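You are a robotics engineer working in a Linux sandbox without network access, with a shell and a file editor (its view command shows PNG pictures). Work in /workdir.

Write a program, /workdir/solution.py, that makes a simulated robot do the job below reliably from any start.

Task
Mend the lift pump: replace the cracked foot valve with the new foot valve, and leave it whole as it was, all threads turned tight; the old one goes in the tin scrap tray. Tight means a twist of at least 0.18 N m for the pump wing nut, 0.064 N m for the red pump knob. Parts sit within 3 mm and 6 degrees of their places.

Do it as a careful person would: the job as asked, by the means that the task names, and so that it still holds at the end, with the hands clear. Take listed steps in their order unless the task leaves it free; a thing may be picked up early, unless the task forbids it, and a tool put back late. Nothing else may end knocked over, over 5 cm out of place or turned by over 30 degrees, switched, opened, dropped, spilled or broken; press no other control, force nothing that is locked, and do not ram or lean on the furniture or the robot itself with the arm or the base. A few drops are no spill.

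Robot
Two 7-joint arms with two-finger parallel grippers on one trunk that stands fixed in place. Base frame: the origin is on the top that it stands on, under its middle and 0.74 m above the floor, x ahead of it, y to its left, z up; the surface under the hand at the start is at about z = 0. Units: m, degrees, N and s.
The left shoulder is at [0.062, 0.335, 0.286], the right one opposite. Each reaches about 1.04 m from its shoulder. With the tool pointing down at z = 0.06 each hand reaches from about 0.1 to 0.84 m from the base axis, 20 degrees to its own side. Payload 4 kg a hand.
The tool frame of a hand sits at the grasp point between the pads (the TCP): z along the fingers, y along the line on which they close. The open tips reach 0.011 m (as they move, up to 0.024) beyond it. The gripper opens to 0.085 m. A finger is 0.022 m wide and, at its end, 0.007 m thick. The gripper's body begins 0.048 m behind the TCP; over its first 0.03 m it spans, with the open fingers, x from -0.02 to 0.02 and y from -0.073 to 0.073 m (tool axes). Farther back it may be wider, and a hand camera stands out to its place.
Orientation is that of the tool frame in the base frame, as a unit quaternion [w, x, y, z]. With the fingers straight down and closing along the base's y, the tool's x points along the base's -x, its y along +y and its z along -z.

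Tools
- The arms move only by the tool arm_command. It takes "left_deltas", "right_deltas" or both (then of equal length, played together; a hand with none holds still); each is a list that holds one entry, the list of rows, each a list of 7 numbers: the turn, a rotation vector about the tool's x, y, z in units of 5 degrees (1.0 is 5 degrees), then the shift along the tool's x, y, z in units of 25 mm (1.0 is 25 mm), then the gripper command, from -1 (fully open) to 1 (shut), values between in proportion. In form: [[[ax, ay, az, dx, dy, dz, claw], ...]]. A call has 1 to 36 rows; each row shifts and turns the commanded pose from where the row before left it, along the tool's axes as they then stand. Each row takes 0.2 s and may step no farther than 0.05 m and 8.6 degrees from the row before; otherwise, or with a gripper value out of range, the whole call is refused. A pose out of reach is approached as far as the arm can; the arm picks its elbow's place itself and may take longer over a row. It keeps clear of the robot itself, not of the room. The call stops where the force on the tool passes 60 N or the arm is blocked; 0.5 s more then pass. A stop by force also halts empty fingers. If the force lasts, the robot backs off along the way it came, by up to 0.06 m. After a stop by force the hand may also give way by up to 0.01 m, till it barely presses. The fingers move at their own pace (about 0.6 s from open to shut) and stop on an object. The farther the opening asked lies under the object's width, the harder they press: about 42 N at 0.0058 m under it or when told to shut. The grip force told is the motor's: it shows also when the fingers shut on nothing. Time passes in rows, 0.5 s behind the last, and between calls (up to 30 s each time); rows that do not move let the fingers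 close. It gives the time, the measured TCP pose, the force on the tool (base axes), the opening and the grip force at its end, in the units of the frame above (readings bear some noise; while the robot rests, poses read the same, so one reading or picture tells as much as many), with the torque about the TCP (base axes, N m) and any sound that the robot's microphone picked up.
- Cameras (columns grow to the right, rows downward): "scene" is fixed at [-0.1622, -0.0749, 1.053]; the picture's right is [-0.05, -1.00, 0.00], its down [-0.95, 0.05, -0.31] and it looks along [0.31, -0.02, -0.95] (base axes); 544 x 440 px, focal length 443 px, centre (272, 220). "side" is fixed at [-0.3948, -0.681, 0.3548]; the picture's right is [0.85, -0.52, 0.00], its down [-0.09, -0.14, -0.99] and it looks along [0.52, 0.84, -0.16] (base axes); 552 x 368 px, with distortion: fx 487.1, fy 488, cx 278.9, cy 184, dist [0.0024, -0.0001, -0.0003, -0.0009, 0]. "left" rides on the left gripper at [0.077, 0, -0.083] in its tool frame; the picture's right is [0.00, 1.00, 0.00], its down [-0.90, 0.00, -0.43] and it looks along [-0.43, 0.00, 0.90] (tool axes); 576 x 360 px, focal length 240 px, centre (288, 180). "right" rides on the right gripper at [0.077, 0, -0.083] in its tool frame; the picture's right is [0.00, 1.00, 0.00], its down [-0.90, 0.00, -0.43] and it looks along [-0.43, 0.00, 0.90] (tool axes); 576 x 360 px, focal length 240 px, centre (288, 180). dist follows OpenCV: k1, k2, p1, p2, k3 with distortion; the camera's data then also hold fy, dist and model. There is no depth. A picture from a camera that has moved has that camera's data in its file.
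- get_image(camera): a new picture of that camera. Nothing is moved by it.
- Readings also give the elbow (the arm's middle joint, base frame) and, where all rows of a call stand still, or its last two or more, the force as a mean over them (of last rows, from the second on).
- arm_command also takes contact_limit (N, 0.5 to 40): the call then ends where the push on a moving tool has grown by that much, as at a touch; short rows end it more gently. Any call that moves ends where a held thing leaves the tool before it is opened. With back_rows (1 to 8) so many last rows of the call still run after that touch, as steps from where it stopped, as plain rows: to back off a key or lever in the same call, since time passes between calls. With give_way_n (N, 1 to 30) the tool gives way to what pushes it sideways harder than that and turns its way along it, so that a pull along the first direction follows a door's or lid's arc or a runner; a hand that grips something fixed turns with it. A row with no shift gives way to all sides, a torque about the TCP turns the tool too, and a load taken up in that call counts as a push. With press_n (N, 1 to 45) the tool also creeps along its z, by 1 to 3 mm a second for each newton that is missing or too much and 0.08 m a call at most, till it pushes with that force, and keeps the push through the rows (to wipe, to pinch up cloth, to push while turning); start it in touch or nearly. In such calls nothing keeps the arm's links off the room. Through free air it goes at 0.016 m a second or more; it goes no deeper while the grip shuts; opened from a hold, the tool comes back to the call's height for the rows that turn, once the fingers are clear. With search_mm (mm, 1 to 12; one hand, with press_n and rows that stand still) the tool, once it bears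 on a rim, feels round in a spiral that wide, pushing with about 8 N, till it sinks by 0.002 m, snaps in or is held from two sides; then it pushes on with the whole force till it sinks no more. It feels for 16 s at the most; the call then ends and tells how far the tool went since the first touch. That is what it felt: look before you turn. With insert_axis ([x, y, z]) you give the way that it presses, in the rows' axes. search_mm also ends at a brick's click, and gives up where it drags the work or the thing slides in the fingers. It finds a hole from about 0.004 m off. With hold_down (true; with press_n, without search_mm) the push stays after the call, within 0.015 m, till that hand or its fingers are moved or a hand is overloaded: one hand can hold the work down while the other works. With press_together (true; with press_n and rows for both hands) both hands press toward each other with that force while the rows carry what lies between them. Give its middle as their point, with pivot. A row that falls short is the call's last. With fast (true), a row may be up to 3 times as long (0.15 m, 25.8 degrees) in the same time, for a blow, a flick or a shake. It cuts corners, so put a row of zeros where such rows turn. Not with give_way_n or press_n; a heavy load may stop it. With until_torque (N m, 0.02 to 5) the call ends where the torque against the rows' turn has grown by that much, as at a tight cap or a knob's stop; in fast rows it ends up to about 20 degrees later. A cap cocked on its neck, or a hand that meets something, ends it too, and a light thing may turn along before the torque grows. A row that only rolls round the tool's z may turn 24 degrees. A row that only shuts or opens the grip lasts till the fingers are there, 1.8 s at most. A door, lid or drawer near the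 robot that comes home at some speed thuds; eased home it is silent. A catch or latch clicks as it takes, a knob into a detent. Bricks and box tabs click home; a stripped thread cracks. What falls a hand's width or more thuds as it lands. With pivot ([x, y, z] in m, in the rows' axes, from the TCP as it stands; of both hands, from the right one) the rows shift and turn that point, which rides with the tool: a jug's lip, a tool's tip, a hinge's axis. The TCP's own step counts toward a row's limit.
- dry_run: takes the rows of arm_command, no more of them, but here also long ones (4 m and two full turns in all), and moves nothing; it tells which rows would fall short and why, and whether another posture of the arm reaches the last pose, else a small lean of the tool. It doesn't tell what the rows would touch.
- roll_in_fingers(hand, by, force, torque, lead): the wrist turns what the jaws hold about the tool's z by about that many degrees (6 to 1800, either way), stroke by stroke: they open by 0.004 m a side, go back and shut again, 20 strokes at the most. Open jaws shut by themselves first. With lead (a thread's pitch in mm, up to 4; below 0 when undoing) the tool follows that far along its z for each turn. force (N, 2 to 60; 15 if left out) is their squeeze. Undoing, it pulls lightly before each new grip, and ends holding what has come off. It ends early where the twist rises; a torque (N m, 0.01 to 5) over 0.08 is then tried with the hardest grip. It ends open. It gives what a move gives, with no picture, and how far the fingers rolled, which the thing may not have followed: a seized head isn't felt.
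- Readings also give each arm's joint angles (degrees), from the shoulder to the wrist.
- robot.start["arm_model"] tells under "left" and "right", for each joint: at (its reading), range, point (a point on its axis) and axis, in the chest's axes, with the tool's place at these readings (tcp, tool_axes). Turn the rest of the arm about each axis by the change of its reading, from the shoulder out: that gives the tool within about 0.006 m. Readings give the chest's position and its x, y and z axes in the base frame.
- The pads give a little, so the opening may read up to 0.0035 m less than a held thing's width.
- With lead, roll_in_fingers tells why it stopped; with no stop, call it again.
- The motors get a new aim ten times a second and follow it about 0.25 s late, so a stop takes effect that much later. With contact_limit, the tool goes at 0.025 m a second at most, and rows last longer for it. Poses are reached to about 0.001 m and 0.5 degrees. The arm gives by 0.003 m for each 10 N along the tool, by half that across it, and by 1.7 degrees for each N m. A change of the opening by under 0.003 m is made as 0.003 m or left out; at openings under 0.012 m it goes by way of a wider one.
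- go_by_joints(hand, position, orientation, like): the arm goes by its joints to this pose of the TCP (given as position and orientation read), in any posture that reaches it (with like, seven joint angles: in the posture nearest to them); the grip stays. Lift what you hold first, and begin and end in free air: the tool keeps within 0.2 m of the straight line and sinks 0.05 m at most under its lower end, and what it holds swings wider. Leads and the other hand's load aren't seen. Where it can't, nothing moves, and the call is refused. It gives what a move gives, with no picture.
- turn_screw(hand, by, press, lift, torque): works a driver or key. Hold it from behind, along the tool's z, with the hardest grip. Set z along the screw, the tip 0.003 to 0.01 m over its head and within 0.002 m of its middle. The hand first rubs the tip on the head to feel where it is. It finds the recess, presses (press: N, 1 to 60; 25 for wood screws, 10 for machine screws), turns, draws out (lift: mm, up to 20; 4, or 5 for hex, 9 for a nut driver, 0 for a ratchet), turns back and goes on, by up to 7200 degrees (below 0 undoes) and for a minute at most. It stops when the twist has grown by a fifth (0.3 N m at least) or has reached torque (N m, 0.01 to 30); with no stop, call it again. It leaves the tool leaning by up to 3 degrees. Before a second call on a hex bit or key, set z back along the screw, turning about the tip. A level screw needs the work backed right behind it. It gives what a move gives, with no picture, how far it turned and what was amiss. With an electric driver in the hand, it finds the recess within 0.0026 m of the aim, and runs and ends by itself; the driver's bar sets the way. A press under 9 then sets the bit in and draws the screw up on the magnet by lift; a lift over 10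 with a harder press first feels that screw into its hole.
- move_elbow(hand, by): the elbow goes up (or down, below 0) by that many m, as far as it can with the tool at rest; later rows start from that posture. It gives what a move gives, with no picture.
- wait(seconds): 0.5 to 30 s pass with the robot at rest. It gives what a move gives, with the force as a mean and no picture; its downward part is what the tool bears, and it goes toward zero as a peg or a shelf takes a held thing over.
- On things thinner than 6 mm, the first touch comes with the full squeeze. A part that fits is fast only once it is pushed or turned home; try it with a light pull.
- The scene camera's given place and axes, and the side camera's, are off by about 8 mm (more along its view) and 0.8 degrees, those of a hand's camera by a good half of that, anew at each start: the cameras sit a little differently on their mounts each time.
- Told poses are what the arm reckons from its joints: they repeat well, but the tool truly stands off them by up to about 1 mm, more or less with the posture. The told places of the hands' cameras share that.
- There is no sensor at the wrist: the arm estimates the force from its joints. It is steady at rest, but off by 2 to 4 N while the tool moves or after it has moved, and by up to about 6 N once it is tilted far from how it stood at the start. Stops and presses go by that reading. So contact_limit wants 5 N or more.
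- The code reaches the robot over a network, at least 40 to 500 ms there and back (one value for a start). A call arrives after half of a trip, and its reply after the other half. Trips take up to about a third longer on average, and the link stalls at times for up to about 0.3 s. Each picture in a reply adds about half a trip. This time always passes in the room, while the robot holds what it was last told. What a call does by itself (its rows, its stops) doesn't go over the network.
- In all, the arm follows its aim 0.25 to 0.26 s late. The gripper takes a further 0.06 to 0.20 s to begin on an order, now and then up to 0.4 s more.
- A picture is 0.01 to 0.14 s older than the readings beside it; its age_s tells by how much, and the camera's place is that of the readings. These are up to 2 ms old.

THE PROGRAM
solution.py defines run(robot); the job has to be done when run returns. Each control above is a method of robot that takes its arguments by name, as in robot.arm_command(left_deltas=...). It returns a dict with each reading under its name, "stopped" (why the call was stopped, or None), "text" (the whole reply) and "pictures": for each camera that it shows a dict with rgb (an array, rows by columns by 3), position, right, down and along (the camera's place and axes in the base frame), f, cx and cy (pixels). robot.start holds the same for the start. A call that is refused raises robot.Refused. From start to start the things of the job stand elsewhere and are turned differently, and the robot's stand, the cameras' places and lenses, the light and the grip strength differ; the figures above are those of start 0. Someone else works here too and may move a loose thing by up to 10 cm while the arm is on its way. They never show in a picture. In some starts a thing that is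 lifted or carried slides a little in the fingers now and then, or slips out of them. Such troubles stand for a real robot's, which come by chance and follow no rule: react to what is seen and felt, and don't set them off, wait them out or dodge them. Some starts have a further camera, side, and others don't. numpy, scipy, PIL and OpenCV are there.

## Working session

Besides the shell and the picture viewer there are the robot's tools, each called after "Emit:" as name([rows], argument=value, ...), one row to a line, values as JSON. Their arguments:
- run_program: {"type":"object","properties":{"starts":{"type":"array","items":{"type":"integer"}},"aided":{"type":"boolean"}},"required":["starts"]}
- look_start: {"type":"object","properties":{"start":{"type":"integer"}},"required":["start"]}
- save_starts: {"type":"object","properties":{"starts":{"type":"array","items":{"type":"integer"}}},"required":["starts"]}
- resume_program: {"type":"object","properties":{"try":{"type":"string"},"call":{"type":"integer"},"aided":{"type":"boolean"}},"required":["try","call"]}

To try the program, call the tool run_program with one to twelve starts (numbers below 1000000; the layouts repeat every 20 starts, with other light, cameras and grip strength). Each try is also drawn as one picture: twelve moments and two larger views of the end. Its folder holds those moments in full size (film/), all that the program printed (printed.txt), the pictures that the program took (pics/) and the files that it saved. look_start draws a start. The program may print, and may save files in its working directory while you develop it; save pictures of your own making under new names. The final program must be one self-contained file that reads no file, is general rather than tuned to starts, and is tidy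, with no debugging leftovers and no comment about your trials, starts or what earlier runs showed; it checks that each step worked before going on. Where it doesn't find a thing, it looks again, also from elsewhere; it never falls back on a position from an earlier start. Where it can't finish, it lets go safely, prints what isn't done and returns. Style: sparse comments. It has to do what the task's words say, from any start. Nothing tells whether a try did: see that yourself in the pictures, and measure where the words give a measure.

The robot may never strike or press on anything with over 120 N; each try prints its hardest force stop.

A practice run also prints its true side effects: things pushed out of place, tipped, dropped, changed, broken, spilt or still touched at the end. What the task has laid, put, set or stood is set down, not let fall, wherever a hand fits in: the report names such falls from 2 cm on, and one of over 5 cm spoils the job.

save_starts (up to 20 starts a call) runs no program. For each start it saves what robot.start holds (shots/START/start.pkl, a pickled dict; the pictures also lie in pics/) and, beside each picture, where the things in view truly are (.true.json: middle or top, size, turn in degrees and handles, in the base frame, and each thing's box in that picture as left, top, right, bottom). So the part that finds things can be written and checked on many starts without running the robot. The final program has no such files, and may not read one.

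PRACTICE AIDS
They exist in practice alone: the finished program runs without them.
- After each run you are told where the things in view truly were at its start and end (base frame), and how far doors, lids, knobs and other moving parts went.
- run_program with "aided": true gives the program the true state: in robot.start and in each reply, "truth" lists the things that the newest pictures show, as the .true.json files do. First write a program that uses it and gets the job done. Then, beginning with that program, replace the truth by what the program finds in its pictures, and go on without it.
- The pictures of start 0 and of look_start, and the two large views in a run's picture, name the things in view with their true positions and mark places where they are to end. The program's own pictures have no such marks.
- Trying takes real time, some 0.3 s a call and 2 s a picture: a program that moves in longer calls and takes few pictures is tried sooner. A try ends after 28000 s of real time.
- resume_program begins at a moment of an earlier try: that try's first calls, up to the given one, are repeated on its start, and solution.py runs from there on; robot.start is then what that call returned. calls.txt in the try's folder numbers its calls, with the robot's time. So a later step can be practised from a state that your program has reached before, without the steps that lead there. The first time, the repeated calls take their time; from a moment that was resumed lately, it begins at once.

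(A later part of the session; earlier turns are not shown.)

```bash
cd /workdir && cat src/a_base.py src/d_room.py
```

```text
"""Mends the lift pump: strips it, swaps the foot valve, and builds it up again with its wing nuts tight."""
import copy
import re
from itertools import chain, islice, product

import cv2
import numpy as np
from scipy.spatial.transform import Rotation

UP = np.array([0.0, 0.0, 1.0])
DOWN = np.diag([-1.0, 1.0, -1.0])
OPEN, TIP = 0.085, 0.024
UPPER, FORE, WRIST = 0.4208, 0.3143, 0.3095
NEAR, FAR = 0.25, 0.718
SHORT = 'the arm falls short'


class Failed(Exception):
    """A step that cannot be done."""


class Retry(Failed):
    """A step that went wrong and can be begun again."""


def turn(vector):
    return Rotation.from_rotvec(np.radians(vector)).as_matrix()


def turn_of(R):
    return np.degrees(Rotation.from_matrix(R).as_rotvec())


def spun(yaw):
    return turn(UP * yaw)


def upright(yaw, lean=0.0):
    return spun(yaw) @ DOWN @ turn([0, lean, 0])


def heading(deg):
    return np.array([np.cos(np.radians(deg)), np.sin(np.radians(deg)), 0.0])


def bearing(v):
    return float(np.degrees(np.arctan2(v[1], v[0])))


def wrap(deg, span=360.0):
    return (deg + span / 2) % span - span / 2


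def at(p, z):
    return np.array([p[0], p[1], z])


def apart(a, b):
    return float(np.hypot(a[0] - b[0], a[1] - b[1]))


def angle_of(cosine):
    return float(np.degrees(np.arccos(np.clip(cosine, -1, 1))))


def tilt(R):
    return angle_of(R[2, 2])


def yaw_lean(R):
    """Splits an orientation into a turn about the vertical and a following lean."""
    axis = np.cross(UP, R[:, 2])
    lean = axis / max(np.linalg.norm(axis), 1e-9) * tilt(R)
    return bearing((turn(-lean) @ R)[:, 0]), lean


def nearest_on(a, b, p):
    return a + (b - a) * np.clip((p - a) @ (b - a) / max((b - a) @ (b - a), 1e-12), 0, 1)


class Arm:
    """One arm. `aim` is the commanded pose, from which rows are reckoned; `p` and `R` are the measured one."""

    def __init__(self, robot, side):
        self.robot, self.side = robot, side
        self.sign = 1 if side == 'right' else -1
        self.shoulder = np.array([0.062, -0.335 * self.sign, 0.286])
        self.width, self.load, self.folded, self.calibrated = OPEN, None, False, False
        self.note(robot.start)
        self.aim, self.aim_R, self.free_moves, self.rows_done = self.p, self.R, 0, 0

    def note(self, reply):
        w, x, y, z = reply[self.side + '_orientation']
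        self.p, self.R = np.array(reply[self.side + '_position'], float), Rotation.from_quat([x, y, z, w]).as_matrix()
        self.force, self.gap, self.joints, self.elbow = (reply[self.side + key] for key in ('_wrist_force', '_finger_gap', '_joint angles', '_elbow'))
        if self.load:
            self.load.pose = self.load.pose_in(self.p, self.R)
        return reply['stopped']

    @property
    def yaw(self):
        return yaw_lean(self.R @ DOWN)[0]

    def roll(self, p, R):
        """The last joint's angle at this pose, with the elbow straight up."""
        return wrap(180 + self.sign * (yaw_lean(R @ DOWN)[0] - bearing(p - self.shoulder)))

    def posture(self, p, R):
        """The joint angles for this pose with the elbow straight up."""
        wrist = p - WRIST * R[:, 2] - self.shoulder
        far, out = np.linalg.norm(wrist), heading(bearing(wrist))
        upper = angle_of(wrist[2] / far) - angle_of((UPPER**2 + far**2 - FORE**2) / (2 * UPPER * far))
        elbow = 180 - angle_of((UPPER**2 + FORE**2 - far**2) / (2 * UPPER * FORE))
        axis = np.cross(UP, out)
        forearm = turn(axis * (upper + elbow)) @ UP
        bend = np.copysign(angle_of(forearm @ R[:, 2]), np.cross(forearm, R[:, 2]) @ axis)
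        return [self.sign * bearing(out), upper, 0, elbow, 0, bend, self.roll(p, R)]

    def within_reach(self, p, R):
        """The nearest place at this height, on the line from the shoulder, that the arm gets to."""
        wrist = p - WRIST * R[:, 2] - self.shoulder
        level = np.hypot(*wrist[:2])
        return p + heading(bearing(wrist)) * (np.clip(level, NEAR, np.sqrt(max(FAR**2 - wrist[2]**2, NEAR**2))) - level)

    def reaches(self, p, R):
        return apart(self.within_reach(p, R), p) < 1e-6 and abs(self.posture(p, R)[5]) < 113 and abs(self.roll(p, R)) < 160

    def rows(self, stops, step):
        """Rows through the stops (place, orientation, opening), each with the pose that it aims at."""
        p, R, out = self.aim, self.aim_R, []
        for goal, goal_R, width in stops:
            p0, R0, spin = p, R, turn_of(R.T @ goal_R)
            n = max(1, int(np.ceil(max(np.linalg.norm(goal - p) / step, np.linalg.norm(spin) / 8.3) - 0.01)))
            for k in range(1, n + 1):
                shift = np.round(R.T @ (p0 + (goal - p0) * k / n - p), 4)
                twist = np.round(turn_of(R.T @ R0 @ turn(spin * k / n)), 1)
                p, R = p + R @ shift, R @ turn(twist)
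                out.append(([*map(float, twist / 5), *map(float, shift / 0.025), float(1 - 2 * width / OPEN)], p, R, width))
        return out

    def follow(self, stops, step=0.045, rehearse=False, lag=0.012, **options):
        """Moves through the stops; returns why the move was cut short, or None."""
        rows = self.rows(stops, step)
        for first in range(0, len(rows), 36):
            part = rows[first:first + 36]
            deltas = {self.side + '_deltas': [[row[0] for row in part]]}
            if rehearse and self.side + ' hand would fall short' in self.robot.dry_run(**deltas):
                return SHORT
            why = self.note(self.robot.arm_command(**deltas, **options))
            last = re.search(r'row (\d+)', why or '')
            n = min(int(last.group(1)), len(part)) if last else len(part)
            line = [self.aim] + [row[1] for row in part]
            _, self.aim, self.aim_R, self.width = part[n - 1]
            self.rows_done = first + n
            if why and "on the row's line" in why:
                near = [nearest_on(line[i - 1], line[i], self.p) for i in range(max(1, n - 3), n + 1)]
                self.aim, self.free_moves = min(near, key=lambda q: np.linalg.norm(q - self.p)), 0
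            elif why or 'press_n' in options:
                self.aim, self.aim_R, self.free_moves = self.p, self.R, 0
            elif np.linalg.norm(self.p - self.aim) > lag:
                self.aim, self.aim_R, self.free_moves, why = self.p, self.R, 0, SHORT
            self.mind_load(why)
            if why:
                return why
        return None

    def mind_load(self, why):
        if self.load and (self.gap < 0.002 or 'left the tool' in (why or '')):
            part, self.load = self.load, None
            part.held, part.seen = None, False
            raise Retry('the %s slipped out' % part.name)

    def go(self, p=None, R=None, width=None, **options):
        return self.follow([(self.aim if p is None else p, self.aim_R if R is None else R,
                             self.width if width is None else width)], **options)

    def settle(self):
        """In free air: draws the reckoned aim toward the measured pose, and keeps the elbow up."""
        self.free_moves += 1
        gain = max(1 / self.free_moves, 0.2)
        self.aim, self.aim_R = self.aim + gain * (self.p - self.aim), turn(gain * turn_of(self.R @ self.aim_R.T)) @ self.aim_R
        sag = self.shoulder[2] + UPPER * np.cos(np.radians(self.posture(self.p, self.R)[1])) - self.elbow[2]
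        if sag > 0.04:
            self.mind_load(self.note(self.robot.move_elbow(hand=self.side, by=float(sag))))

    def swing(self, p, R):
        x, y, z, w = map(float, Rotation.from_matrix(R).as_quat())
        why = self.note(self.robot.go_by_joints(hand=self.side, position=[*map(float, p)], orientation=[w, x, y, z],
                                                like=[*map(float, self.posture(p, R))]))
        self.aim, self.aim_R, self.free_moves = (self.p, self.R, 0) if why else (p, R, 4)
        self.mind_load(why)
        if why:
            raise Retry('the arm was stopped: ' + why)

    # The arm folds and unfolds straight ahead of its shoulder, so that the elbow never swings out sideways.
    @property
    def ready(self):
        return at(self.shoulder + [0.33, 0, 0], 0.40), upright(180)

    def fold(self):
        R = upright(180, 65)
        self.swing(at(self.shoulder + [0.14, 0, 0], 0.74) + WRIST * R[:, 2], R)
        self.folded = True

    def unfold(self):
        self.swing(*self.ready)
        self.folded = False


FAN = np.array([heading(a) for a in range(0, 360, 15)])
BODY = [turned((0.05, 0), (0.05, 0.07)), box(0.18, 0.06, 0, 0.12, x=-0.02), box(0.14, 0.04, 0, 1.0, x=-0.07),
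        *[turned((0.065, 0), (0.065, 0.75), x=0.06, y=y) for y in (0.33, -0.33)]]
WALL = box(2.0, 0.5, 0, 1.0, y=0.76)


def hand_balls(width):
    balls = [(0, 0, -0.11, 0.04), (0, 0, -0.17, 0.048), (0, 0, -0.24, 0.048), (0, 0, -0.31, 0.055), (0.05, 0, -0.1, 0.022), (0.085, 0, -0.09, 0.025)]
    for s in (1, -1):
        balls += [(0, s * (width / 2 + 0.004), 0.013, 0.011), (0, s * (width / 2 + 0.008), -0.008, 0.013),
                  (0, s * (width / 3 + 0.026), -0.035, 0.02), (0, s * 0.05, -0.065, 0.022),
                  (0, s * 0.017, -0.07, 0.024), (0.07, s * 0.025, -0.18, 0.03)]
    return np.array(balls)


class Blocks:
    """Shapes as upright prisms, each given by its top and by how far it extends in the fan's directions."""

    def __init__(self, shapes):
        self.extent = np.array([(points @ FAN.T).max(0) for points in shapes])
        self.top = np.array([points[:, 2].max() for points in shapes])

    def beside(self, points):
        return ((points @ FAN.T)[:, None] - self.extent).max(2)

    def gaps(self, p, R, widths, load=None):
        """Level and upright gaps between each piece of the hand or its load and each block, and the lowest point."""
        balls = np.vstack([hand_balls(width) for width in widths])
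        centres, carried = p + balls[:, :3] @ R.T, load.bulk_in(p, R) if load else []
        near = np.vstack([centres @ FAN.T - balls[:, 3:]] + [(points @ FAN.T).min(0) for points in carried])
        bottoms = np.append(centres[:, 2] - balls[:, 3], [points[:, 2].min() for points in carried])
        return (near[:, None] - self.extent).max(2), bottoms[:, None] - self.top, bottoms.min()

    def clearance(self, p, R, width):
        level, above, _ = self.gaps(p, R, [width])
        return np.maximum(level, above).min()

    def rise(self, p, R, widths, load=None):
        """How far the tool has to rise from this pose to pass safely over what is under it."""
        level, above, lowest = self.gaps(p, R, widths, load)
        return max(0, 0.02 - above[(level < 0.015) & (self.top < 0.5)].min(initial=1), 0.03 - lowest)


class Room:
    def __init__(self, stand, things):
        self.stand, self.things = stand, [stand, *things]

    def known(self, without=()):
        return [thing for thing in self.things if thing.seen and thing not in without]

    @property
    def fixtures(self):
        """The robot's own stand, and the wall behind the pump."""
        return BODY + [self.stand.p + WALL @ self.stand.R.T] * self.stand.seen

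    def blocks(self, without=()):
        return Blocks(self.fixtures + [points for thing in self.known(without) if not thing.held for points in thing.bulk()])

    def holds(self, points, margin=0.0):
        """Whether the points lie on the work table, which is narrowest on the side of the spout."""
        if not self.stand.seen:
            return np.hypot(points[..., 0], points[..., 1]) < 0.9
        q = (points - self.stand.p) @ self.stand.R
        off_body = Blocks(BODY).beside(points.reshape(-1, 3)).min(1).reshape(q.shape[:-1]) > 0
        return (q[..., 1] > margin - 0.35) & (np.abs(q[..., :2]).max(-1) < 0.58 - margin) & off_body

    def surface(self, spot):
        """The height of the table, plate or tray floor at this place."""
        blocks = self.blocks([thing for thing in self.things if isinstance(thing, Part)])
        return blocks.top[(blocks.beside(spot[None])[0] < -0.005) & (blocks.top < SEAT_Z + 0.001)].max(initial=0)

    def floors(self, spot_at):
        """The heights that a thing may rest on, given where it would be at each height."""
        blocks = self.blocks()
        tops = [top for k, top in enumerate(blocks.top) if k >= len(self.fixtures) and blocks.beside(spot_at(top)[None])[0, k] < 0]
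        return [z for z in (0.0, *sorted(tops)[-2:]) if z > self.surface(spot_at(z)) - 0.001]

    def route(self, arm, goal, goal_R, width):
        """Stops round the shoulder from the arm's aim to the goal, no higher than what is on the way demands."""
        ends = []
        for p, R in ((arm.aim, arm.aim_R), (goal, goal_R)):
            az = bearing(p - arm.shoulder)
            ends.append(np.array([apart(p, arm.shoulder), az, az + arm.sign * (arm.roll(p, R) - 180), p[2], *yaw_lean(R @ DOWN)[1]]))
        a, b = ends
        swept = np.hypot(b[0] - a[0], np.radians(b[1] - a[1]) * max(a[0], b[0]))
        n = max(1, int(np.ceil(max(swept / 0.035, np.hypot(b[2] - a[2], np.linalg.norm(b[4:] - a[4:])) / 7.8))))
        blocks, widths, poses, need = self.blocks(), [arm.gap] if arm.load else np.linspace(arm.gap, width, 3), [], []
        for t in np.linspace(0, 1, n + 1):
            r, az, yaw, z, *lean = a + (b - a) * t
            R = turn(lean) @ upright(yaw)
            p = at(arm.shoulder + r * heading(az), z)
            poses.append((p, R))
            need.append(z + blocks.rise(arm.within_reach(p, R), R, widths, arm.load))
        heights = np.minimum(np.maximum.accumulate(need), np.maximum.accumulate(need[::-1])[::-1])
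        padded = np.pad(heights, 1, mode='edge')
        heights = np.maximum(heights, np.maximum(padded[:-2], padded[2:]) - 0.015)
        stops = [(arm.within_reach(at(p, z), R), R, width) for (p, R), z in zip(poses, heights)]
        if heights[0] > a[3] + 0.01:
            stops.insert(0, (*stops[0][:2], arm.width))
        if heights[-1] > b[3] + 0.002:
            stops += [stops[-1], (arm.within_reach(goal, goal_R), goal_R, width)]
        return stops

    def free_spot(self, part, arms):
        """The place nearest the pump where the part can stand with room for these arms' hands around it."""
        grid = np.dstack([*np.mgrid[-0.42:0.421:0.015, -0.42:0.421:0.015], np.zeros((57, 57))]).reshape(-1, 3) + self.stand.p
        grid, blocks = grid[self.holds(grid, 0.13)], self.blocks([part])
        room = np.select([np.arange(len(blocks.top)) < len(self.fixtures), blocks.top > 0.06], [0.14, 0.08], 0.06) + 0.04 * part.tall
        cost = np.linalg.norm(grid - self.stand.p, axis=1) + 10 * np.maximum(room - blocks.beside(grid), 0).max(1) + 10 * np.maximum(0.05 - grid[:, 0], 0)
        for arm in arms:
            cost += 20 * np.maximum(np.abs(np.hypot(*(grid - arm.shoulder)[:, :2].T) - 0.455) - 0.155, 0)
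        return grid[np.argmin(cost)]

    def far_spot(self, arm, lean):
        """A place and a tool pose, pointing away from the shoulder, for setting a part down with the hand almost level."""
        blocks, ranked = self.blocks(), []
        for az in range(-20, 91, 5):
            R = upright(180 + arm.sign * az, lean)
            for r in np.arange(0.3, 0.6, 0.02) + WRIST * np.sin(np.radians(lean)):
                spot = at(arm.shoulder + r * heading(arm.sign * az), 0)
                tool = spot + UP * arm.load.waist
                if self.holds(spot, 0.1) and arm.reaches(tool, R) and arm.reaches(tool + 0.2 * UP, R):
                    free = min(blocks.clearance(tool, R, arm.load.opening), blocks.beside(spot[None]).min() - (0.09 if arm.load.tall else 0.05))
                    ranked.append((r - 10 * min(free, 0.03), len(ranked), free, spot, R))
        if not ranked or min(ranked)[2] < 0:
            raise Failed('there is no room to stand the %s up' % arm.load.name)
        return min(ranked)[3:]
```

```bash
cd /workdir && cat src/b_parts.py
```

```text
# Sizes of the pump; its frame has x along the studs and the spout towards -y.
STUD, STUD_TOP, SEAT_Z, RIM_Z, COVER_Z, PISTON_Z = 0.056, 0.150, 0.030, 0.037, 0.142, 0.052
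PITCH, THREAD = 0.001, 6 * 360
TRAY_FLOOR = 0.004
GREEN, RED, BRASS, BLACK, PLAIN = range(5)


def box(length, width, low, high, x=0.0, y=0.0):
    return np.array([(x + a * length / 2, y + b * width / 2, z) for a in (-1, 1) for b in (-1, 1) for z in (low, high)])


def turned(*rings, x=0.0, y=0.0):
    return np.array([radius * heading(a) + (x, y, z) for radius, z in rings for a in range(0, 360, 18)])


def tube(radius, *ends):
    ring = turned((radius, 0))[::2]
    return np.vstack([ring[:, order] + end for end in ends for order in ([0, 1, 2], [0, 2, 1], [2, 0, 1])])


def centre_of(points):
    return (points.min(0) + points.max(0)) / 2


class Thing:
    """Convex, coloured shapes in a frame whose origin is the middle of the thing's foot. The first one marks it."""
    rests, turns, doubt, held = [(0, 0)], 12, 0.05, None

    def __init__(self, name, shapes):
        self.name, self.shapes = name, shapes
        self.p, self.R, self.seen = np.zeros(3), np.eye(3), False

    @property
    def pose(self):
        return self.p, self.R

    @pose.setter
    def pose(self, pose):
        self.p, self.R = pose

    @property
    def yaw(self):
        return yaw_lean(self.R)[0]

    @property
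    def points(self):
        return np.vstack([points for points, _ in self.shapes])

    @property
    def mark(self):
        return self.p + self.R @ centre_of(self.shapes[0][0])

    @property
    def lowest(self):
        return self.p[2] + (self.points @ self.R[2]).min()

    def placed(self, pose=None):
        p, R = pose or self.pose
        return [(p + points @ R.T, colour) for points, colour in self.shapes]

    def bulk(self):
        return [points for points, _ in self.placed()]

    def posed(self, p, R):
        twin = copy.copy(self)
        twin.pose = p, R
        return twin

    def ways(self):
        """Copies of the thing in each of the ways that it can rest."""
        return [self.posed(self.p, turn([lying, 0, 0]) @ spun(rolled)) for lying, rolled in self.rests]


class Stand(Thing):
    def __init__(self):
        studs = [(turned((radius, low), (radius, high), x=x), PLAIN) for x in (STUD, -STUD)
                 for radius, low, high in ((0.006, SEAT_Z, 0.132), (0.003, 0.132, STUD_TOP))]
        super().__init__('pump', [(box(0.143, 0.071, 0.018, SEAT_Z), GREEN), (box(0.197, 0.118, 0, 0.015), RED), *studs])


class Tray(Thing):
    def __init__(self):
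        super().__init__('scrap tray', [])

    def holds(self, part):
        return np.all(np.abs((part.p - self.p) @ self.R) < (0.04, 0.035, 0.03))

    def bulk(self):
        walls = [box(0.1, 0.003, 0, 0.024, y=y) for y in (0.044, -0.044)] + [box(0.003, 0.09, 0, 0.024, x=x) for x in (0.049, -0.049)]
        return [self.p + points @ self.R.T for points in walls + [box(0.1, 0.09, 0, TRAY_FLOOR)]]


class Leaflet(Thing):
    """The leaning sheet, known by the places of its coloured drawings."""
    turns = 24

    def __init__(self):
        drawings = [(63, 139, -136, -102, GREEN), (49, 59, -148, -90, RED), (143, 153, -148, -90, RED), (59, 143, -99, -90, RED),
                    (59, 143, -148, -140, RED), (144, 162, -41, -24, RED), (49, 153, -164, -163, PLAIN)]
        super().__init__('leaflet', [(self.patch(*edges), colour) for *edges, colour in drawings])

    @staticmethod
    def patch(left, right, low, high):
        return np.array([(u, 0.589 * v, 132.5 + 0.808 * v) for u in (left, right) for v in (low, high)]) / 1000

    def bulk(self):
        strips = [self.patch(-210, 210, v, v + 41) for v in range(-164, 164, 41)]
        return [self.p + np.vstack([points, points * (1, 1, 0)]) @ self.R.T for points in strips]


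LEANS = (0, 4, -4, 10, -10, 18, -18, 26, -26, 34, -34)
STEEPEST = 65


class Part(Thing):
    """A loose part whose place on the pump is `home`.

    Standing, it is gripped across `width` with the fingertips at the height `tips`; lying, at its `waist`, or at its foot to get it out of a corner.
    `grips` are the tool's headings on it, with a cost each. `play` tells by how many degrees it is seen to tilt and to turn in the fingers.
    """

    def __init__(self, name, shapes, home):
        super().__init__(name, shapes)
        self.home, self.stood, self.missed = np.array(home, float), True, []

    @property
    def stands(self):
        return tilt(self.R) < 8

    @property
    def tall(self):
        return self.tips > 0.05

    @property
    def hover(self):
        """How far above its grip the fingers are clear of it."""
        return max(self.points[:, 2].max() - self.tips + 0.025, 0.05)

    def handy(self, yaw):
        """Whether a tool with this heading has one of the grips in which the part can be fitted."""
        return any(abs(wrap(yaw - self.yaw - grip)) < 10 for grip, cost in self.grips.items() if not cost)

    def at_home(self, stand):
        return self.posed(stand.p + stand.R @ self.home, stand.R)

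    def stuck(self, stand):
        self.seen = False

    def pose_in(self, p, R):
        offset, rotation = self.held
        return p + R @ offset, R @ rotation

    def bulk_in(self, p, R):
        """Its bulk in a tool at this pose. A tall part that is held aslant may swing down."""
        twin = self.posed(*self.pose_in(p, R))
        return twin.bulk() + [p + TIP * R[:, 2] + turned((0.04, 0), (0.04, -self.waist))] * (self.tall and tilt(twin.R) > 20)

    def swung(self, pivot, by):
        return self.posed(pivot + turn(by) @ (self.p - pivot), turn(by) @ self.R)

    def tool_for(self, p, R):
        """The tool pose that brings the held part to this pose."""
        offset, rotation = self.held
        return p - R @ rotation.T @ offset, R @ rotation.T

    def lean_needed(self, R):
        """The tool's lean that stands the part up if it is gripped with this orientation."""
        x, _, z = R.T @ self.R[:, 2]
        return (np.degrees(np.arctan2(x, -z)) + 150) % 360 - 150

    def grasps(self):
        """Tool poses that grip the part as it stands or lies, each with a cost. Those like a grip that has missed cost more."""
        return [(p, R, cost + 40 * sum(apart(p, q) < 0.02 and np.linalg.norm(turn_of(R.T @ Q)) < 20 for q, Q in self.missed))
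                for p, R, cost in (self.standing_grasps() if self.stands else self.lying_grasps())]

    def standing_grasps(self):
        for (yaw, cost), lean in product(self.grips.items(), LEANS):
            R = upright(self.yaw + yaw, lean)
            yield self.p + UP * (self.tips + 0.009 * abs(np.sin(np.radians(lean)))) - TIP * R[:, 2], R, cost

    def lying_grasps(self):
        axis, foot = self.R[:, 2], self.points[:, 2].max() - self.waist
        places = [(foot, 0)] if tilt(self.R) > 140 else [(self.waist, 0), (foot, 40)] if self.tall else [(self.waist, 0)]
        skews = (0, 10, -10) if self.tall else (0, 10, -10, 22, -22, 34, -34, 45, -45)
        floor = RIM_Z if isinstance(self, Valve) and SEAT_Z - 0.005 < self.lowest < RIM_Z else self.lowest
        for (along, cost), side, skew, lean in product(places, (180, 0), skews, (0, 12, -12, 25, -25, 36, -36)):
            R = upright(bearing(axis) + side + skew, lean)
            tips = self.p + axis * along + R[:, 2] * self.width / 4
            tips[2] = max(tips[2], floor + 0.0015 + 0.011 * abs(np.sin(np.radians(lean))))
            left = 0 if cost else max(self.lean_needed(R) - STEEPEST, -25 - self.lean_needed(R), 0)
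            yield tips - TIP * R[:, 2], R, cost + left / 2 + max(left - 25, 0) + max(abs(skew) / 2, abs(skew) - 5)


class Nut(Part):
    tips, waist, width, play = 0.003, 0.0145, 0.0147, (0, 8)
    grips = {0: 0, 180: 0, 20: 5, -20: 5, 160: 5, -160: 5}
    rests = [(0, 0), (90, 0), (117, 0)]

    def __init__(self, name, x):
        outline = (7.5, 3.2), (17, 8.6), (19, 16), (17.8, 21.5), (10.3, 21.5), (7.5, 10.7)
        wing = np.array([(r, y, z) for r, z in outline for y in (-1.6, 1.6)]) / 1000
        super().__init__(name, [(turned((0.0076, 0), (0.0076, 0.011)), BRASS), (wing, BRASS), (wing * (-1, 1, 1), BRASS)], (x, 0, COVER_Z))
        self.undone = 0.0  # degrees up its thread; None when it is off

    @property
    def opening(self):
        return 0.034 if self.stands else 0.056

    def stuck(self, stand):
        self.seen = apart(self.p, self.at_home(stand).p) < 0.004
        self.undone = THREAD - 70 if self.seen else None


class Valve(Part):
    tips, waist, width, opening, play = 0.008, 0.0175, 0.018, 0.045, (0, 0)
    grips = dict.fromkeys(range(0, 360, 15), 0)
    rests = [(0, 0), (112, 0), (180, 0)]

    def __init__(self, name, colour):
        super().__init__(name, [(turned((0.009, 0), (0.009, 0.022)), colour), (turned((0.0157, 0), (0.0157, 0.0045)), colour)], (0, 0, SEAT_Z))


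class Barrel(Part):
    tips, waist, width, opening, play = 0.069, 0.08, 0.049, 0.075, (4, 1)
    grips = {35: 0, 145: 0, -35: 8, -145: 8, 0: 8, 180: 8}
    rests, doubt = [(0, 0), (90, 72), (90, -72), (90, 180), (180, 0)], 0.005

    def __init__(self):
        bend = (0, -0.0485, 0.058)
        super().__init__('barrel', [(turned((0.024, 0), (0.025, 0.09)), BRASS), (tube(0.0072, (0, -0.025, 0.058), bend), BRASS),
                                    (tube(0.0072, bend, (0, -0.056, 0.043)), BRASS)], (0, 0, SEAT_Z))


class Plunger(Part):
    """The plunger with its knob, and the cover that slides on its rod."""
    tips, waist, width, opening, play = 0.132, 0.146, 0.038, 0.065, (4, 3)
    grips = {90: 0, 270: 0, 45: 4, 135: 4, 225: 4, 315: 4}
    HANGING, FITTED = 0.049, COVER_Z - PISTON_Z

    def __init__(self):
        super().__init__('plunger', [], (0, 0, PISTON_Z))
        self.slide(self.HANGING)

    def slide(self, top, slant=0):
        cover, boss = (points @ turn([0, slant, 0]).T + UP * top for points in (box(0.136, 0.052, -0.01, 0), turned((0.0125, 0), (0.0125, 0.01))))
        self.shapes = [(cover, GREEN), (boss, BRASS), (turned((0.0195, 0), (0.0195, 0.039)), PLAIN), (turned((0.005, top + 0.01), (0.005, 0.127)), PLAIN),
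                       (turned((0.012, 0.127), (0.019, 0.14), (0.019, 0.151), (0.013, 0.158)), RED)]
        return self

    def at_home(self, stand):
        return super().at_home(stand).slide(self.FITTED)

    def swung(self, pivot, by):
        twin = super().swung(pivot, by)
        return twin.slide(self.HANGING) if tilt(twin.R) < 75 else twin

    def ways(self):
        """It stands, leans on an end of the cover, or lies with the cover anywhere on the rod."""
        lying = [self.posed(self.p, turn([90, 0, 0])).slide(top) for top in np.linspace(self.HANGING, 0.117, 7)]
        return [self.posed(self.p, turn([0, lean, 0])).slide(self.HANGING) for lean in (0, 43)] + lying
```

```bash
cd /workdir && cat src/c_eyes.py
```

```text
HEAD = box(0.062, 0.1, 0.86, 0.93, x=-0.14)
HAND = np.vstack([box(0.04, 0.12, 0, TIP), box(0.14, 0.16, -0.2, -0.05, x=0.04)])


def ramp(x, low, high):
    return np.clip((x - low) / (high - low), 0, 1)


def fingers(gap):
    """The gripper's outline in the tool frame."""
    tip = TIP - 0.013 * (gap / OPEN) ** 2.5
    shapes = [box(0.05, 0.15, -0.075, -0.055)]
    for s in (1, -1):
        shapes += [box(0.022, 0.008, tip - 0.038, tip, y=s * (gap / 2 + 0.004)),
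                   np.vstack([box(0.016, 0.004, tip - 0.004, tip - 0.004, y=s * (gap / 2 + 0.008)), box(0.016, 0.016, tip - 0.045, tip - 0.03, y=s * (gap / 2 + 0.009))]),
                   np.vstack([box(0.039, 0.024, tip - 0.05, tip - 0.036, y=s * (gap / 2 + 0.01)), box(0.039, 0.06, -0.06, -0.06, y=s * 0.04)])]
    return shapes


class View:
    """A picture, split into how green, red, brassy and black each pixel is beside the lit table.

    Black counts only in patches that are darker than what is around them. Glare may be brass or not.
    """

    def __init__(self, picture, mount, cover):
        rgb = picture['rgb']
        lens = np.array([[picture['f'], 0, picture['cx']], [0, picture.get('fy', picture['f']), picture['cy']], [0, 0, 1]], float)
        if picture.get('dist') is not None:
            rgb = cv2.undistort(rgb, lens, np.array(picture['dist'], float))
        self.focal, self.middle, self.size = lens.diagonal()[:2], lens[:2, 2], np.array(rgb.shape[1::-1])
        self.told = np.array(picture['position'], float), np.array([picture[k] for k in ('right', 'down', 'along')], float).T
        self.mount, self.cover = mount, cover
        rgb = cv2.GaussianBlur(rgb.astype(np.float32), (0, 0), 0.6)
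        log, faded = np.log(rgb + 12), 1 + 0.6 * ramp(rgb[..., 1], 150, 230)
        red, yellow, self.light = (log[..., 0] - log[..., 1]) * faded, (log[..., 1] - log[..., 2]) * faded, log[..., 1]
        table = (rgb[..., 1] > 70) & (rgb.max(2) < 245) & (np.abs(red - 0.07) < 0.17) & (np.abs(yellow - 0.24) < 0.24)
        if table.any():
            red, yellow, self.light = (c - np.percentile(c[table], q) for c, q in ((red, 50), (yellow, 50), (self.light, 90)))
        strong, brassy = np.hypot(red, yellow), ramp(np.degrees(np.arctan2(yellow, red)), 28, 42)
        green = ramp(-red, 0.16, 0.36)
        black = ramp(np.clip(-2.5 * yellow, 0, 0.3) - self.light, 0.95, 1.2) * ramp(-red - yellow, -0.02, 0.08) * (1 - ramp(strong, 0.35, 0.5))
        black *= ramp(cv2.morphologyEx(self.light, cv2.MORPH_BLACKHAT, self.square(0.045)), 0.25, 0.45)
        brass = ramp(strong, 0.1, 0.4) * ramp(yellow, 0.08, 0.25) * brassy * (1 - green)
        self.colours = np.dstack([green, ramp(red, 0.12, 0.4) * (1 - brassy), brass, black]).astype(np.float32)
        white = np.clip(cv2.erode(rgb[..., 1], np.ones((3, 3))).max(), 190, 245)
        self.glare = (cv2.dilate(ramp(rgb[..., 1], white - 25, white - 8), np.ones((3, 3))) * (1 - self.colours[..., BRASS])).astype(np.float32)

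    def square(self, side):
        """A patch of pixels that is about this wide on the table."""
        return np.ones((int(self.focal[0] * side / max(self.told[0][2] - 0.03, 0.1)) | 1,) * 2, np.uint8)

    def frame(self, mount=None):
        mount = self.mount if mount is None else mount
        eye, axes = self.told
        return eye + axes @ mount[:3], axes @ turn(mount[3:])

    def project(self, points, frame=None):
        eye, axes = frame or self.frame()
        q = (points - eye) @ axes
        return self.middle + self.focal * q[..., :2] / np.maximum(q[..., 2:], 0.005)

    def ground(self, pixel, z):
        eye, axes = self.frame()
        ray = axes @ np.append((pixel - self.middle) / self.focal, 1)
        return eye + ray * (z - eye[2]) / min(ray[2], -0.05)


class Window:
    """A piece of a view in which shapes are drawn and compared with the picture."""
    FINE = 3
    INK = [tuple(255 * row) for row in np.eye(5)[:, :4]]

    def __init__(self, view, points, margin, pixels, others, hidden):
        px = view.project(points)
        margin = 4 + margin * np.ptp(px, axis=0).max()
        self.view, self.low = view, np.clip(np.floor(px.min(0) - margin), 0, view.size - 4).astype(int)
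        self.high = np.clip(np.ceil(px.max(0) + margin), self.low + 4, view.size).astype(int)
        span = self.high - self.low
        self.size = np.maximum(np.round(span * min(1, pixels / span.max())), 2).astype(int)
        self.scale = self.size / span
        self.seen, glare = (cv2.resize(layer[self.low[1]:self.high[1], self.low[0]:self.high[0]], tuple(self.size), interpolation=cv2.INTER_AREA)
                            for layer in (view.colours, view.glare))
        self.others = []
        covered = self.draw([(points, GREEN) for points in view.cover + hidden])[..., GREEN]
        self.weight = np.dstack([1 - cv2.dilate(covered, np.ones((3, 3)))] * 4)
        self.weight[..., BRASS] *= 1 - glare
        self.others = [shape for shape in others if self.shows(shape[0])]
        self.bare = self.draw([])

    def shows(self, points):
        px = self.view.project(points)
        return (px.max(0) > self.low).all() and (px.min(0) < self.high).all()

    def draw(self, shapes, mount=None):
        frame = self.view.frame(mount)
        canvas = np.zeros((*self.size[::-1] * self.FINE, 4), np.uint8)
        for points, colour in sorted(self.others + shapes, key=lambda shape: shape[0][:, 2].max()):
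            px = (self.view.project(points, frame) - self.low) * self.scale * self.FINE - 0.5
            cv2.fillConvexPoly(canvas, cv2.convexHull(np.round(np.clip(px, -3e4, 3e4) * 8).astype(np.int32)), self.INK[colour], cv2.LINE_8, 3)
        return cv2.resize(canvas, tuple(self.size), interpolation=cv2.INTER_AREA).astype(np.float32) / 255

    @staticmethod
    def channels(shapes):
        """The shapes' own colours, and the one that they show by hiding it: brass mirrors the green, black does not."""
        own = sorted({colour for _, colour in shapes} - {PLAIN})
        return own, [GREEN] * (BLACK in own)

    def miss(self, shapes, mount=None):
        return ((self.draw(shapes, mount) - self.seen) * self.weight)[..., sum(self.channels(shapes), [])]

    def match(self, shapes):
        """How much of the unexplained colour here the shapes explain: 1 at best, below 0 if they are not there."""
        bare, drawn, (own, hidden) = self.bare, self.draw(shapes), self.channels(shapes)
        before, after, change = ((((a - b) * self.weight) ** 2).sum((0, 1)) for a, b in ((bare, self.seen), (drawn, self.seen), (drawn, bare)))
        area = max(cv2.contourArea(cv2.convexHull((self.view.project(points) * self.scale).astype(np.float32))) for points, colour in shapes if colour != PLAIN)
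        return float((before - after)[own + hidden].sum() / (max(before[own].sum(), change[own].sum() / 2, area / 4, 1) + change[hidden].sum()))


# Ways in which a fit may move a thing: each row is a likely shift and turn.
LEVEL = np.diag([0.01, 0.01, 0, 0, 0, 20])
FREE = np.diag([0.01, 0.01, 0.01, 15, 15, 20])
MOUNT = np.array([0.005, 0.005, 0.012, 0.6, 0.6, 0.6])


class Eyes:
    def __init__(self, robot, room, arms):
        self.robot, self.room, self.arms = robot, room, arms
        self.mounts = {camera: np.zeros(6) for camera in ('scene', 'left', 'right')}

    def look(self, arm=None):
        camera = arm.side if arm else 'scene'
        cover = [arm.p + points @ arm.R.T for points in fingers(arm.gap)] if arm else [HEAD] + [a.p + HAND @ a.R.T for a in self.arms]
        return View(self.robot.get_image(camera=camera)['pictures'][camera], self.mounts[camera], cover)

    def window(self, view, thing, points, margin, pixels):
        others = [other for other in self.room.known() if not thing or other.name != thing.name]
        hidden = [points for other in others if isinstance(other, Leaflet) and not (thing and thing.held) for points in other.bulk()]
        return Window(view, points, margin, pixels, [shape for other in others for shape in other.placed()], hidden)

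    def whole(self, view, thing=None):
        eye, axes = view.frame()
        return self.window(view, thing, eye + np.array([(-2, -2, 1), (2, 2, 1)]) @ axes.T, 0, 1000)

    def match(self, thing, views):
        points = thing.p + thing.points @ thing.R.T
        return float(np.mean([self.window(view, thing, points, 0.12, 120).match(thing.placed()) for view in views]))

    def best(self, things, views):
        """The best match among these guesses, and that guess. In doubt, a thing stands."""
        return max([(self.match(thing, views) - thing.doubt * (tilt(thing.R) > 20), k, thing) for k, thing in enumerate(things)], default=(0, 0, None))[::2]

    def fit(self, thing, views, moves=LEVEL, pivot=None, calibrate=False, stages=(36, 80, 200)):
        """A copy of the thing, moved until its drawing covers what is seen. Calibrating also corrects the camera's mount."""
        moves, mount = moves[np.abs(moves).any(1)], views[0].mount
        pivot = thing.p + thing.R @ centre_of(thing.points) if pivot is None else pivot
        radius = np.linalg.norm(thing.p + thing.points @ thing.R.T - pivot, axis=1).max()
        distance, n = np.linalg.norm(pivot - views[0].told[0]), len(moves)
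        sizes = np.linalg.norm(moves[:, :3], axis=1) + np.radians(np.linalg.norm(moves[:, 3:], axis=1)) * radius
        x = np.zeros(n)
        if calibrate:
            x, sizes = np.append(x, mount / MOUNT), np.concatenate([sizes, MOUNT[:3], np.radians(MOUNT[3:]) * distance])

        def moved(x):
            shift, spin = x[:n] @ moves[:, :3], turn(x[:n] @ moves[:, 3:])
            return pivot + shift + spin @ (thing.p - pivot), spin @ thing.R

        def misses(x):
            shapes = thing.placed(moved(x))
            return np.concatenate([cv2.GaussianBlur(w.miss(shapes, x[n:] * MOUNT if calibrate else None), (0, 0), 1.2).ravel() for w in windows])

        for pixels in stages:
            p, R = moved(x)
            windows = [self.window(view, thing, p + thing.points @ R.T, 0.05 + 8 / pixels, pixels) for view in views]
            prior = windows[0].scale.min()
            steps = 0.7 * distance / (views[0].focal[0] * prior) / sizes
            for _ in range(6):
                J = np.array([(misses(x + d) - misses(x - d)) / (2 * d.sum()) for d in np.diag(steps)], float)
                dx = np.linalg.solve(J @ J.T + prior * np.eye(len(x)), -J @ misses(x) - prior * x)
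                before, x = x, min([x + dx * k for k in (0, 0.5, 1, 2)], key=lambda t: (misses(t) ** 2).sum() + prior * t @ t)
                if calibrate:
                    mount[:] = x[n:] * MOUNT
                if np.abs((x - before) / steps).max() < 0.2:
                    break
        return thing.posed(*moved(x))

    def blobs(self, view, thing, allowed):
        """The middles of the patches in the thing's colour that nothing known explains."""
        (points, colour), (eye, axes), whole = thing.shapes[0], view.frame(), self.whole(view, thing)
        spare = whole.seen[..., colour] * whole.weight[..., 0] * (1 - cv2.dilate(whole.bare[..., colour], np.ones((5, 5))))
        mask = cv2.morphologyEx((spare > 0.4).astype(np.uint8), cv2.MORPH_CLOSE, np.ones((3, 3)))
        if colour == BLACK:
            mask = cv2.morphologyEx(mask, cv2.MORPH_OPEN, view.square(0.009))
        _, _, stats, middles = cv2.connectedComponentsWithStats(mask)
        found = []
        for area, pixel in zip(stats[1:, cv2.CC_STAT_AREA], middles[1:] + 0.5):
            spot = view.ground(pixel, centre_of(points)[2])
            share = area / np.prod(np.sort(np.ptp(points, axis=0))[1:] * view.focal / ((spot - eye) @ axes[:, 2]))
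            if 0.1 < share < 8 and self.room.holds(spot) and allowed(spot):
                found.append((abs(np.log(share)), len(found), pixel))
        return [pixel for _, _, pixel in sorted(found)[:6]]

    def search(self, thing, views, allowed=lambda spot: True):
        """The best match for the thing, standing or lying anywhere in the first view, and a copy of it in that pose."""
        view, guesses = views[0], []
        for pixel in self.blobs(view, thing, allowed):
            for way in thing.ways():
                mark = centre_of(way.shapes[0][0])
                height, reach = (way.R @ mark)[2] - (way.points @ way.R[2]).min(), np.linalg.norm(way.points - mark, axis=1).max()
                for floor in self.room.floors(lambda z: view.ground(pixel, z + height)):
                    spot = view.ground(pixel, floor + height)
                    windows = [self.window(v, thing, spot + tube(reach, (0, 0, 0)), 0, 5 * thing.turns) for v in views]
                    turns = [spun(yaw) @ way.R for yaw in np.arange(thing.turns) * 360 / thing.turns]
                    ranked = [(sum(w.match(way.placed((spot - R @ mark, R))) for w in windows), len(guesses), k, way.posed(spot - R @ mark, R))
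                              for k, R in enumerate(turns)]
                    guesses += sorted(ranked)[-2:]
        fitted = [self.fit(guess[-1], views, 2 * LEVEL, stages=(36, 80)) for guess in sorted(guesses)[-7:]]
        return self.best([guess for guess in fitted if guess.lowest > self.room.surface(guess.mark) - 0.005], views)

    def leaning(self, thing, views):
        """Fits for a thing that may lean on something: from the three likeliest ways of turning it about its mark."""
        spot, way = thing.mark, thing.ways()[0]
        mark = centre_of(way.shapes[0][0])
        windows = [self.window(view, thing, spot + tube(np.linalg.norm(way.points - mark, axis=1).max(), (0, 0, 0)), 0, 60) for view in views]

        def score(R):
            return sum(window.match(way.placed((spot - R @ mark, R))) for window in windows)

        axes = [spun(yaw) @ turn([lean, 0, 0]) for lean in (22, 45, 68, 140) for yaw in range(0, 360, 30)]
        turns = sorted([max((R @ spun(roll) for roll in range(0, 360, 72)), key=score) for R in axes], key=score)
        return [self.fit(way.posed(spot - R @ mark, R), views, FREE) for R in turns[-3:]]

    def tray(self, view, near, reach):
        """The best match for the tray's four dark walls within reach of a place, and its pose."""
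        cell = 0.003
        n = int((reach + 0.08) / cell)
        grid = np.dstack([*np.mgrid[-n:n + 1, -n:n + 1] * cell, np.full((2 * n + 1,) * 2, 0.012)])
        whole = self.whole(view)
        clear = whole.weight[..., 0] * (1 - view.colours[..., :BLACK].max(2))
        light, best = np.dstack([view.light * clear, clear]), (0, None)

        def cells(length):
            return int(round(length / cell))

        for yaw in range(0, 180, 10):
            spots = at(near, 0) + grid @ spun(yaw).T
            flat = cv2.remap(light, (view.project(spots) - 0.5).astype(np.float32), None, cv2.INTER_LINEAR)
            sides = []
            for axis, half in ((0, 0.0465), (1, 0.0415)):
                total, share = cv2.blur(flat, (cells(0.08) | 1, 1)[::1 - 2 * axis]).transpose(2, 0, 1)
                line = np.where(share > 0.4, total / np.maximum(share, 0.01), np.nan)
                near_by = [np.roll(line, cells(d), axis) for d in (-0.003, 0, 0.003)]
                wall = (np.min(near_by, 0) + np.mean(near_by, 0)) / 2
                for s in (1, -1):
                    outside, dark, inside = (np.roll(layer, s * cells(d), axis) for layer, d in ((line, half + 0.022), (wall, half), (line, half - 0.018)))
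                    sides.append(np.nan_to_num(np.minimum(outside - dark, 2 * (inside - dark) + 0.15)))
            sides = np.sort(np.minimum(sides, 1), 0)
            score = (sides[0] + 2 * sides[1] + sides[2] / 2) / 3.5 * (np.hypot(grid[..., 0], grid[..., 1]) < reach) * self.room.holds(spots)
            k = np.unravel_index(np.argmax(score), score.shape)
            if score[k] > best[0]:
                best = float(score[k]), (at(spots[k], 0), spun(yaw))
        return best
```

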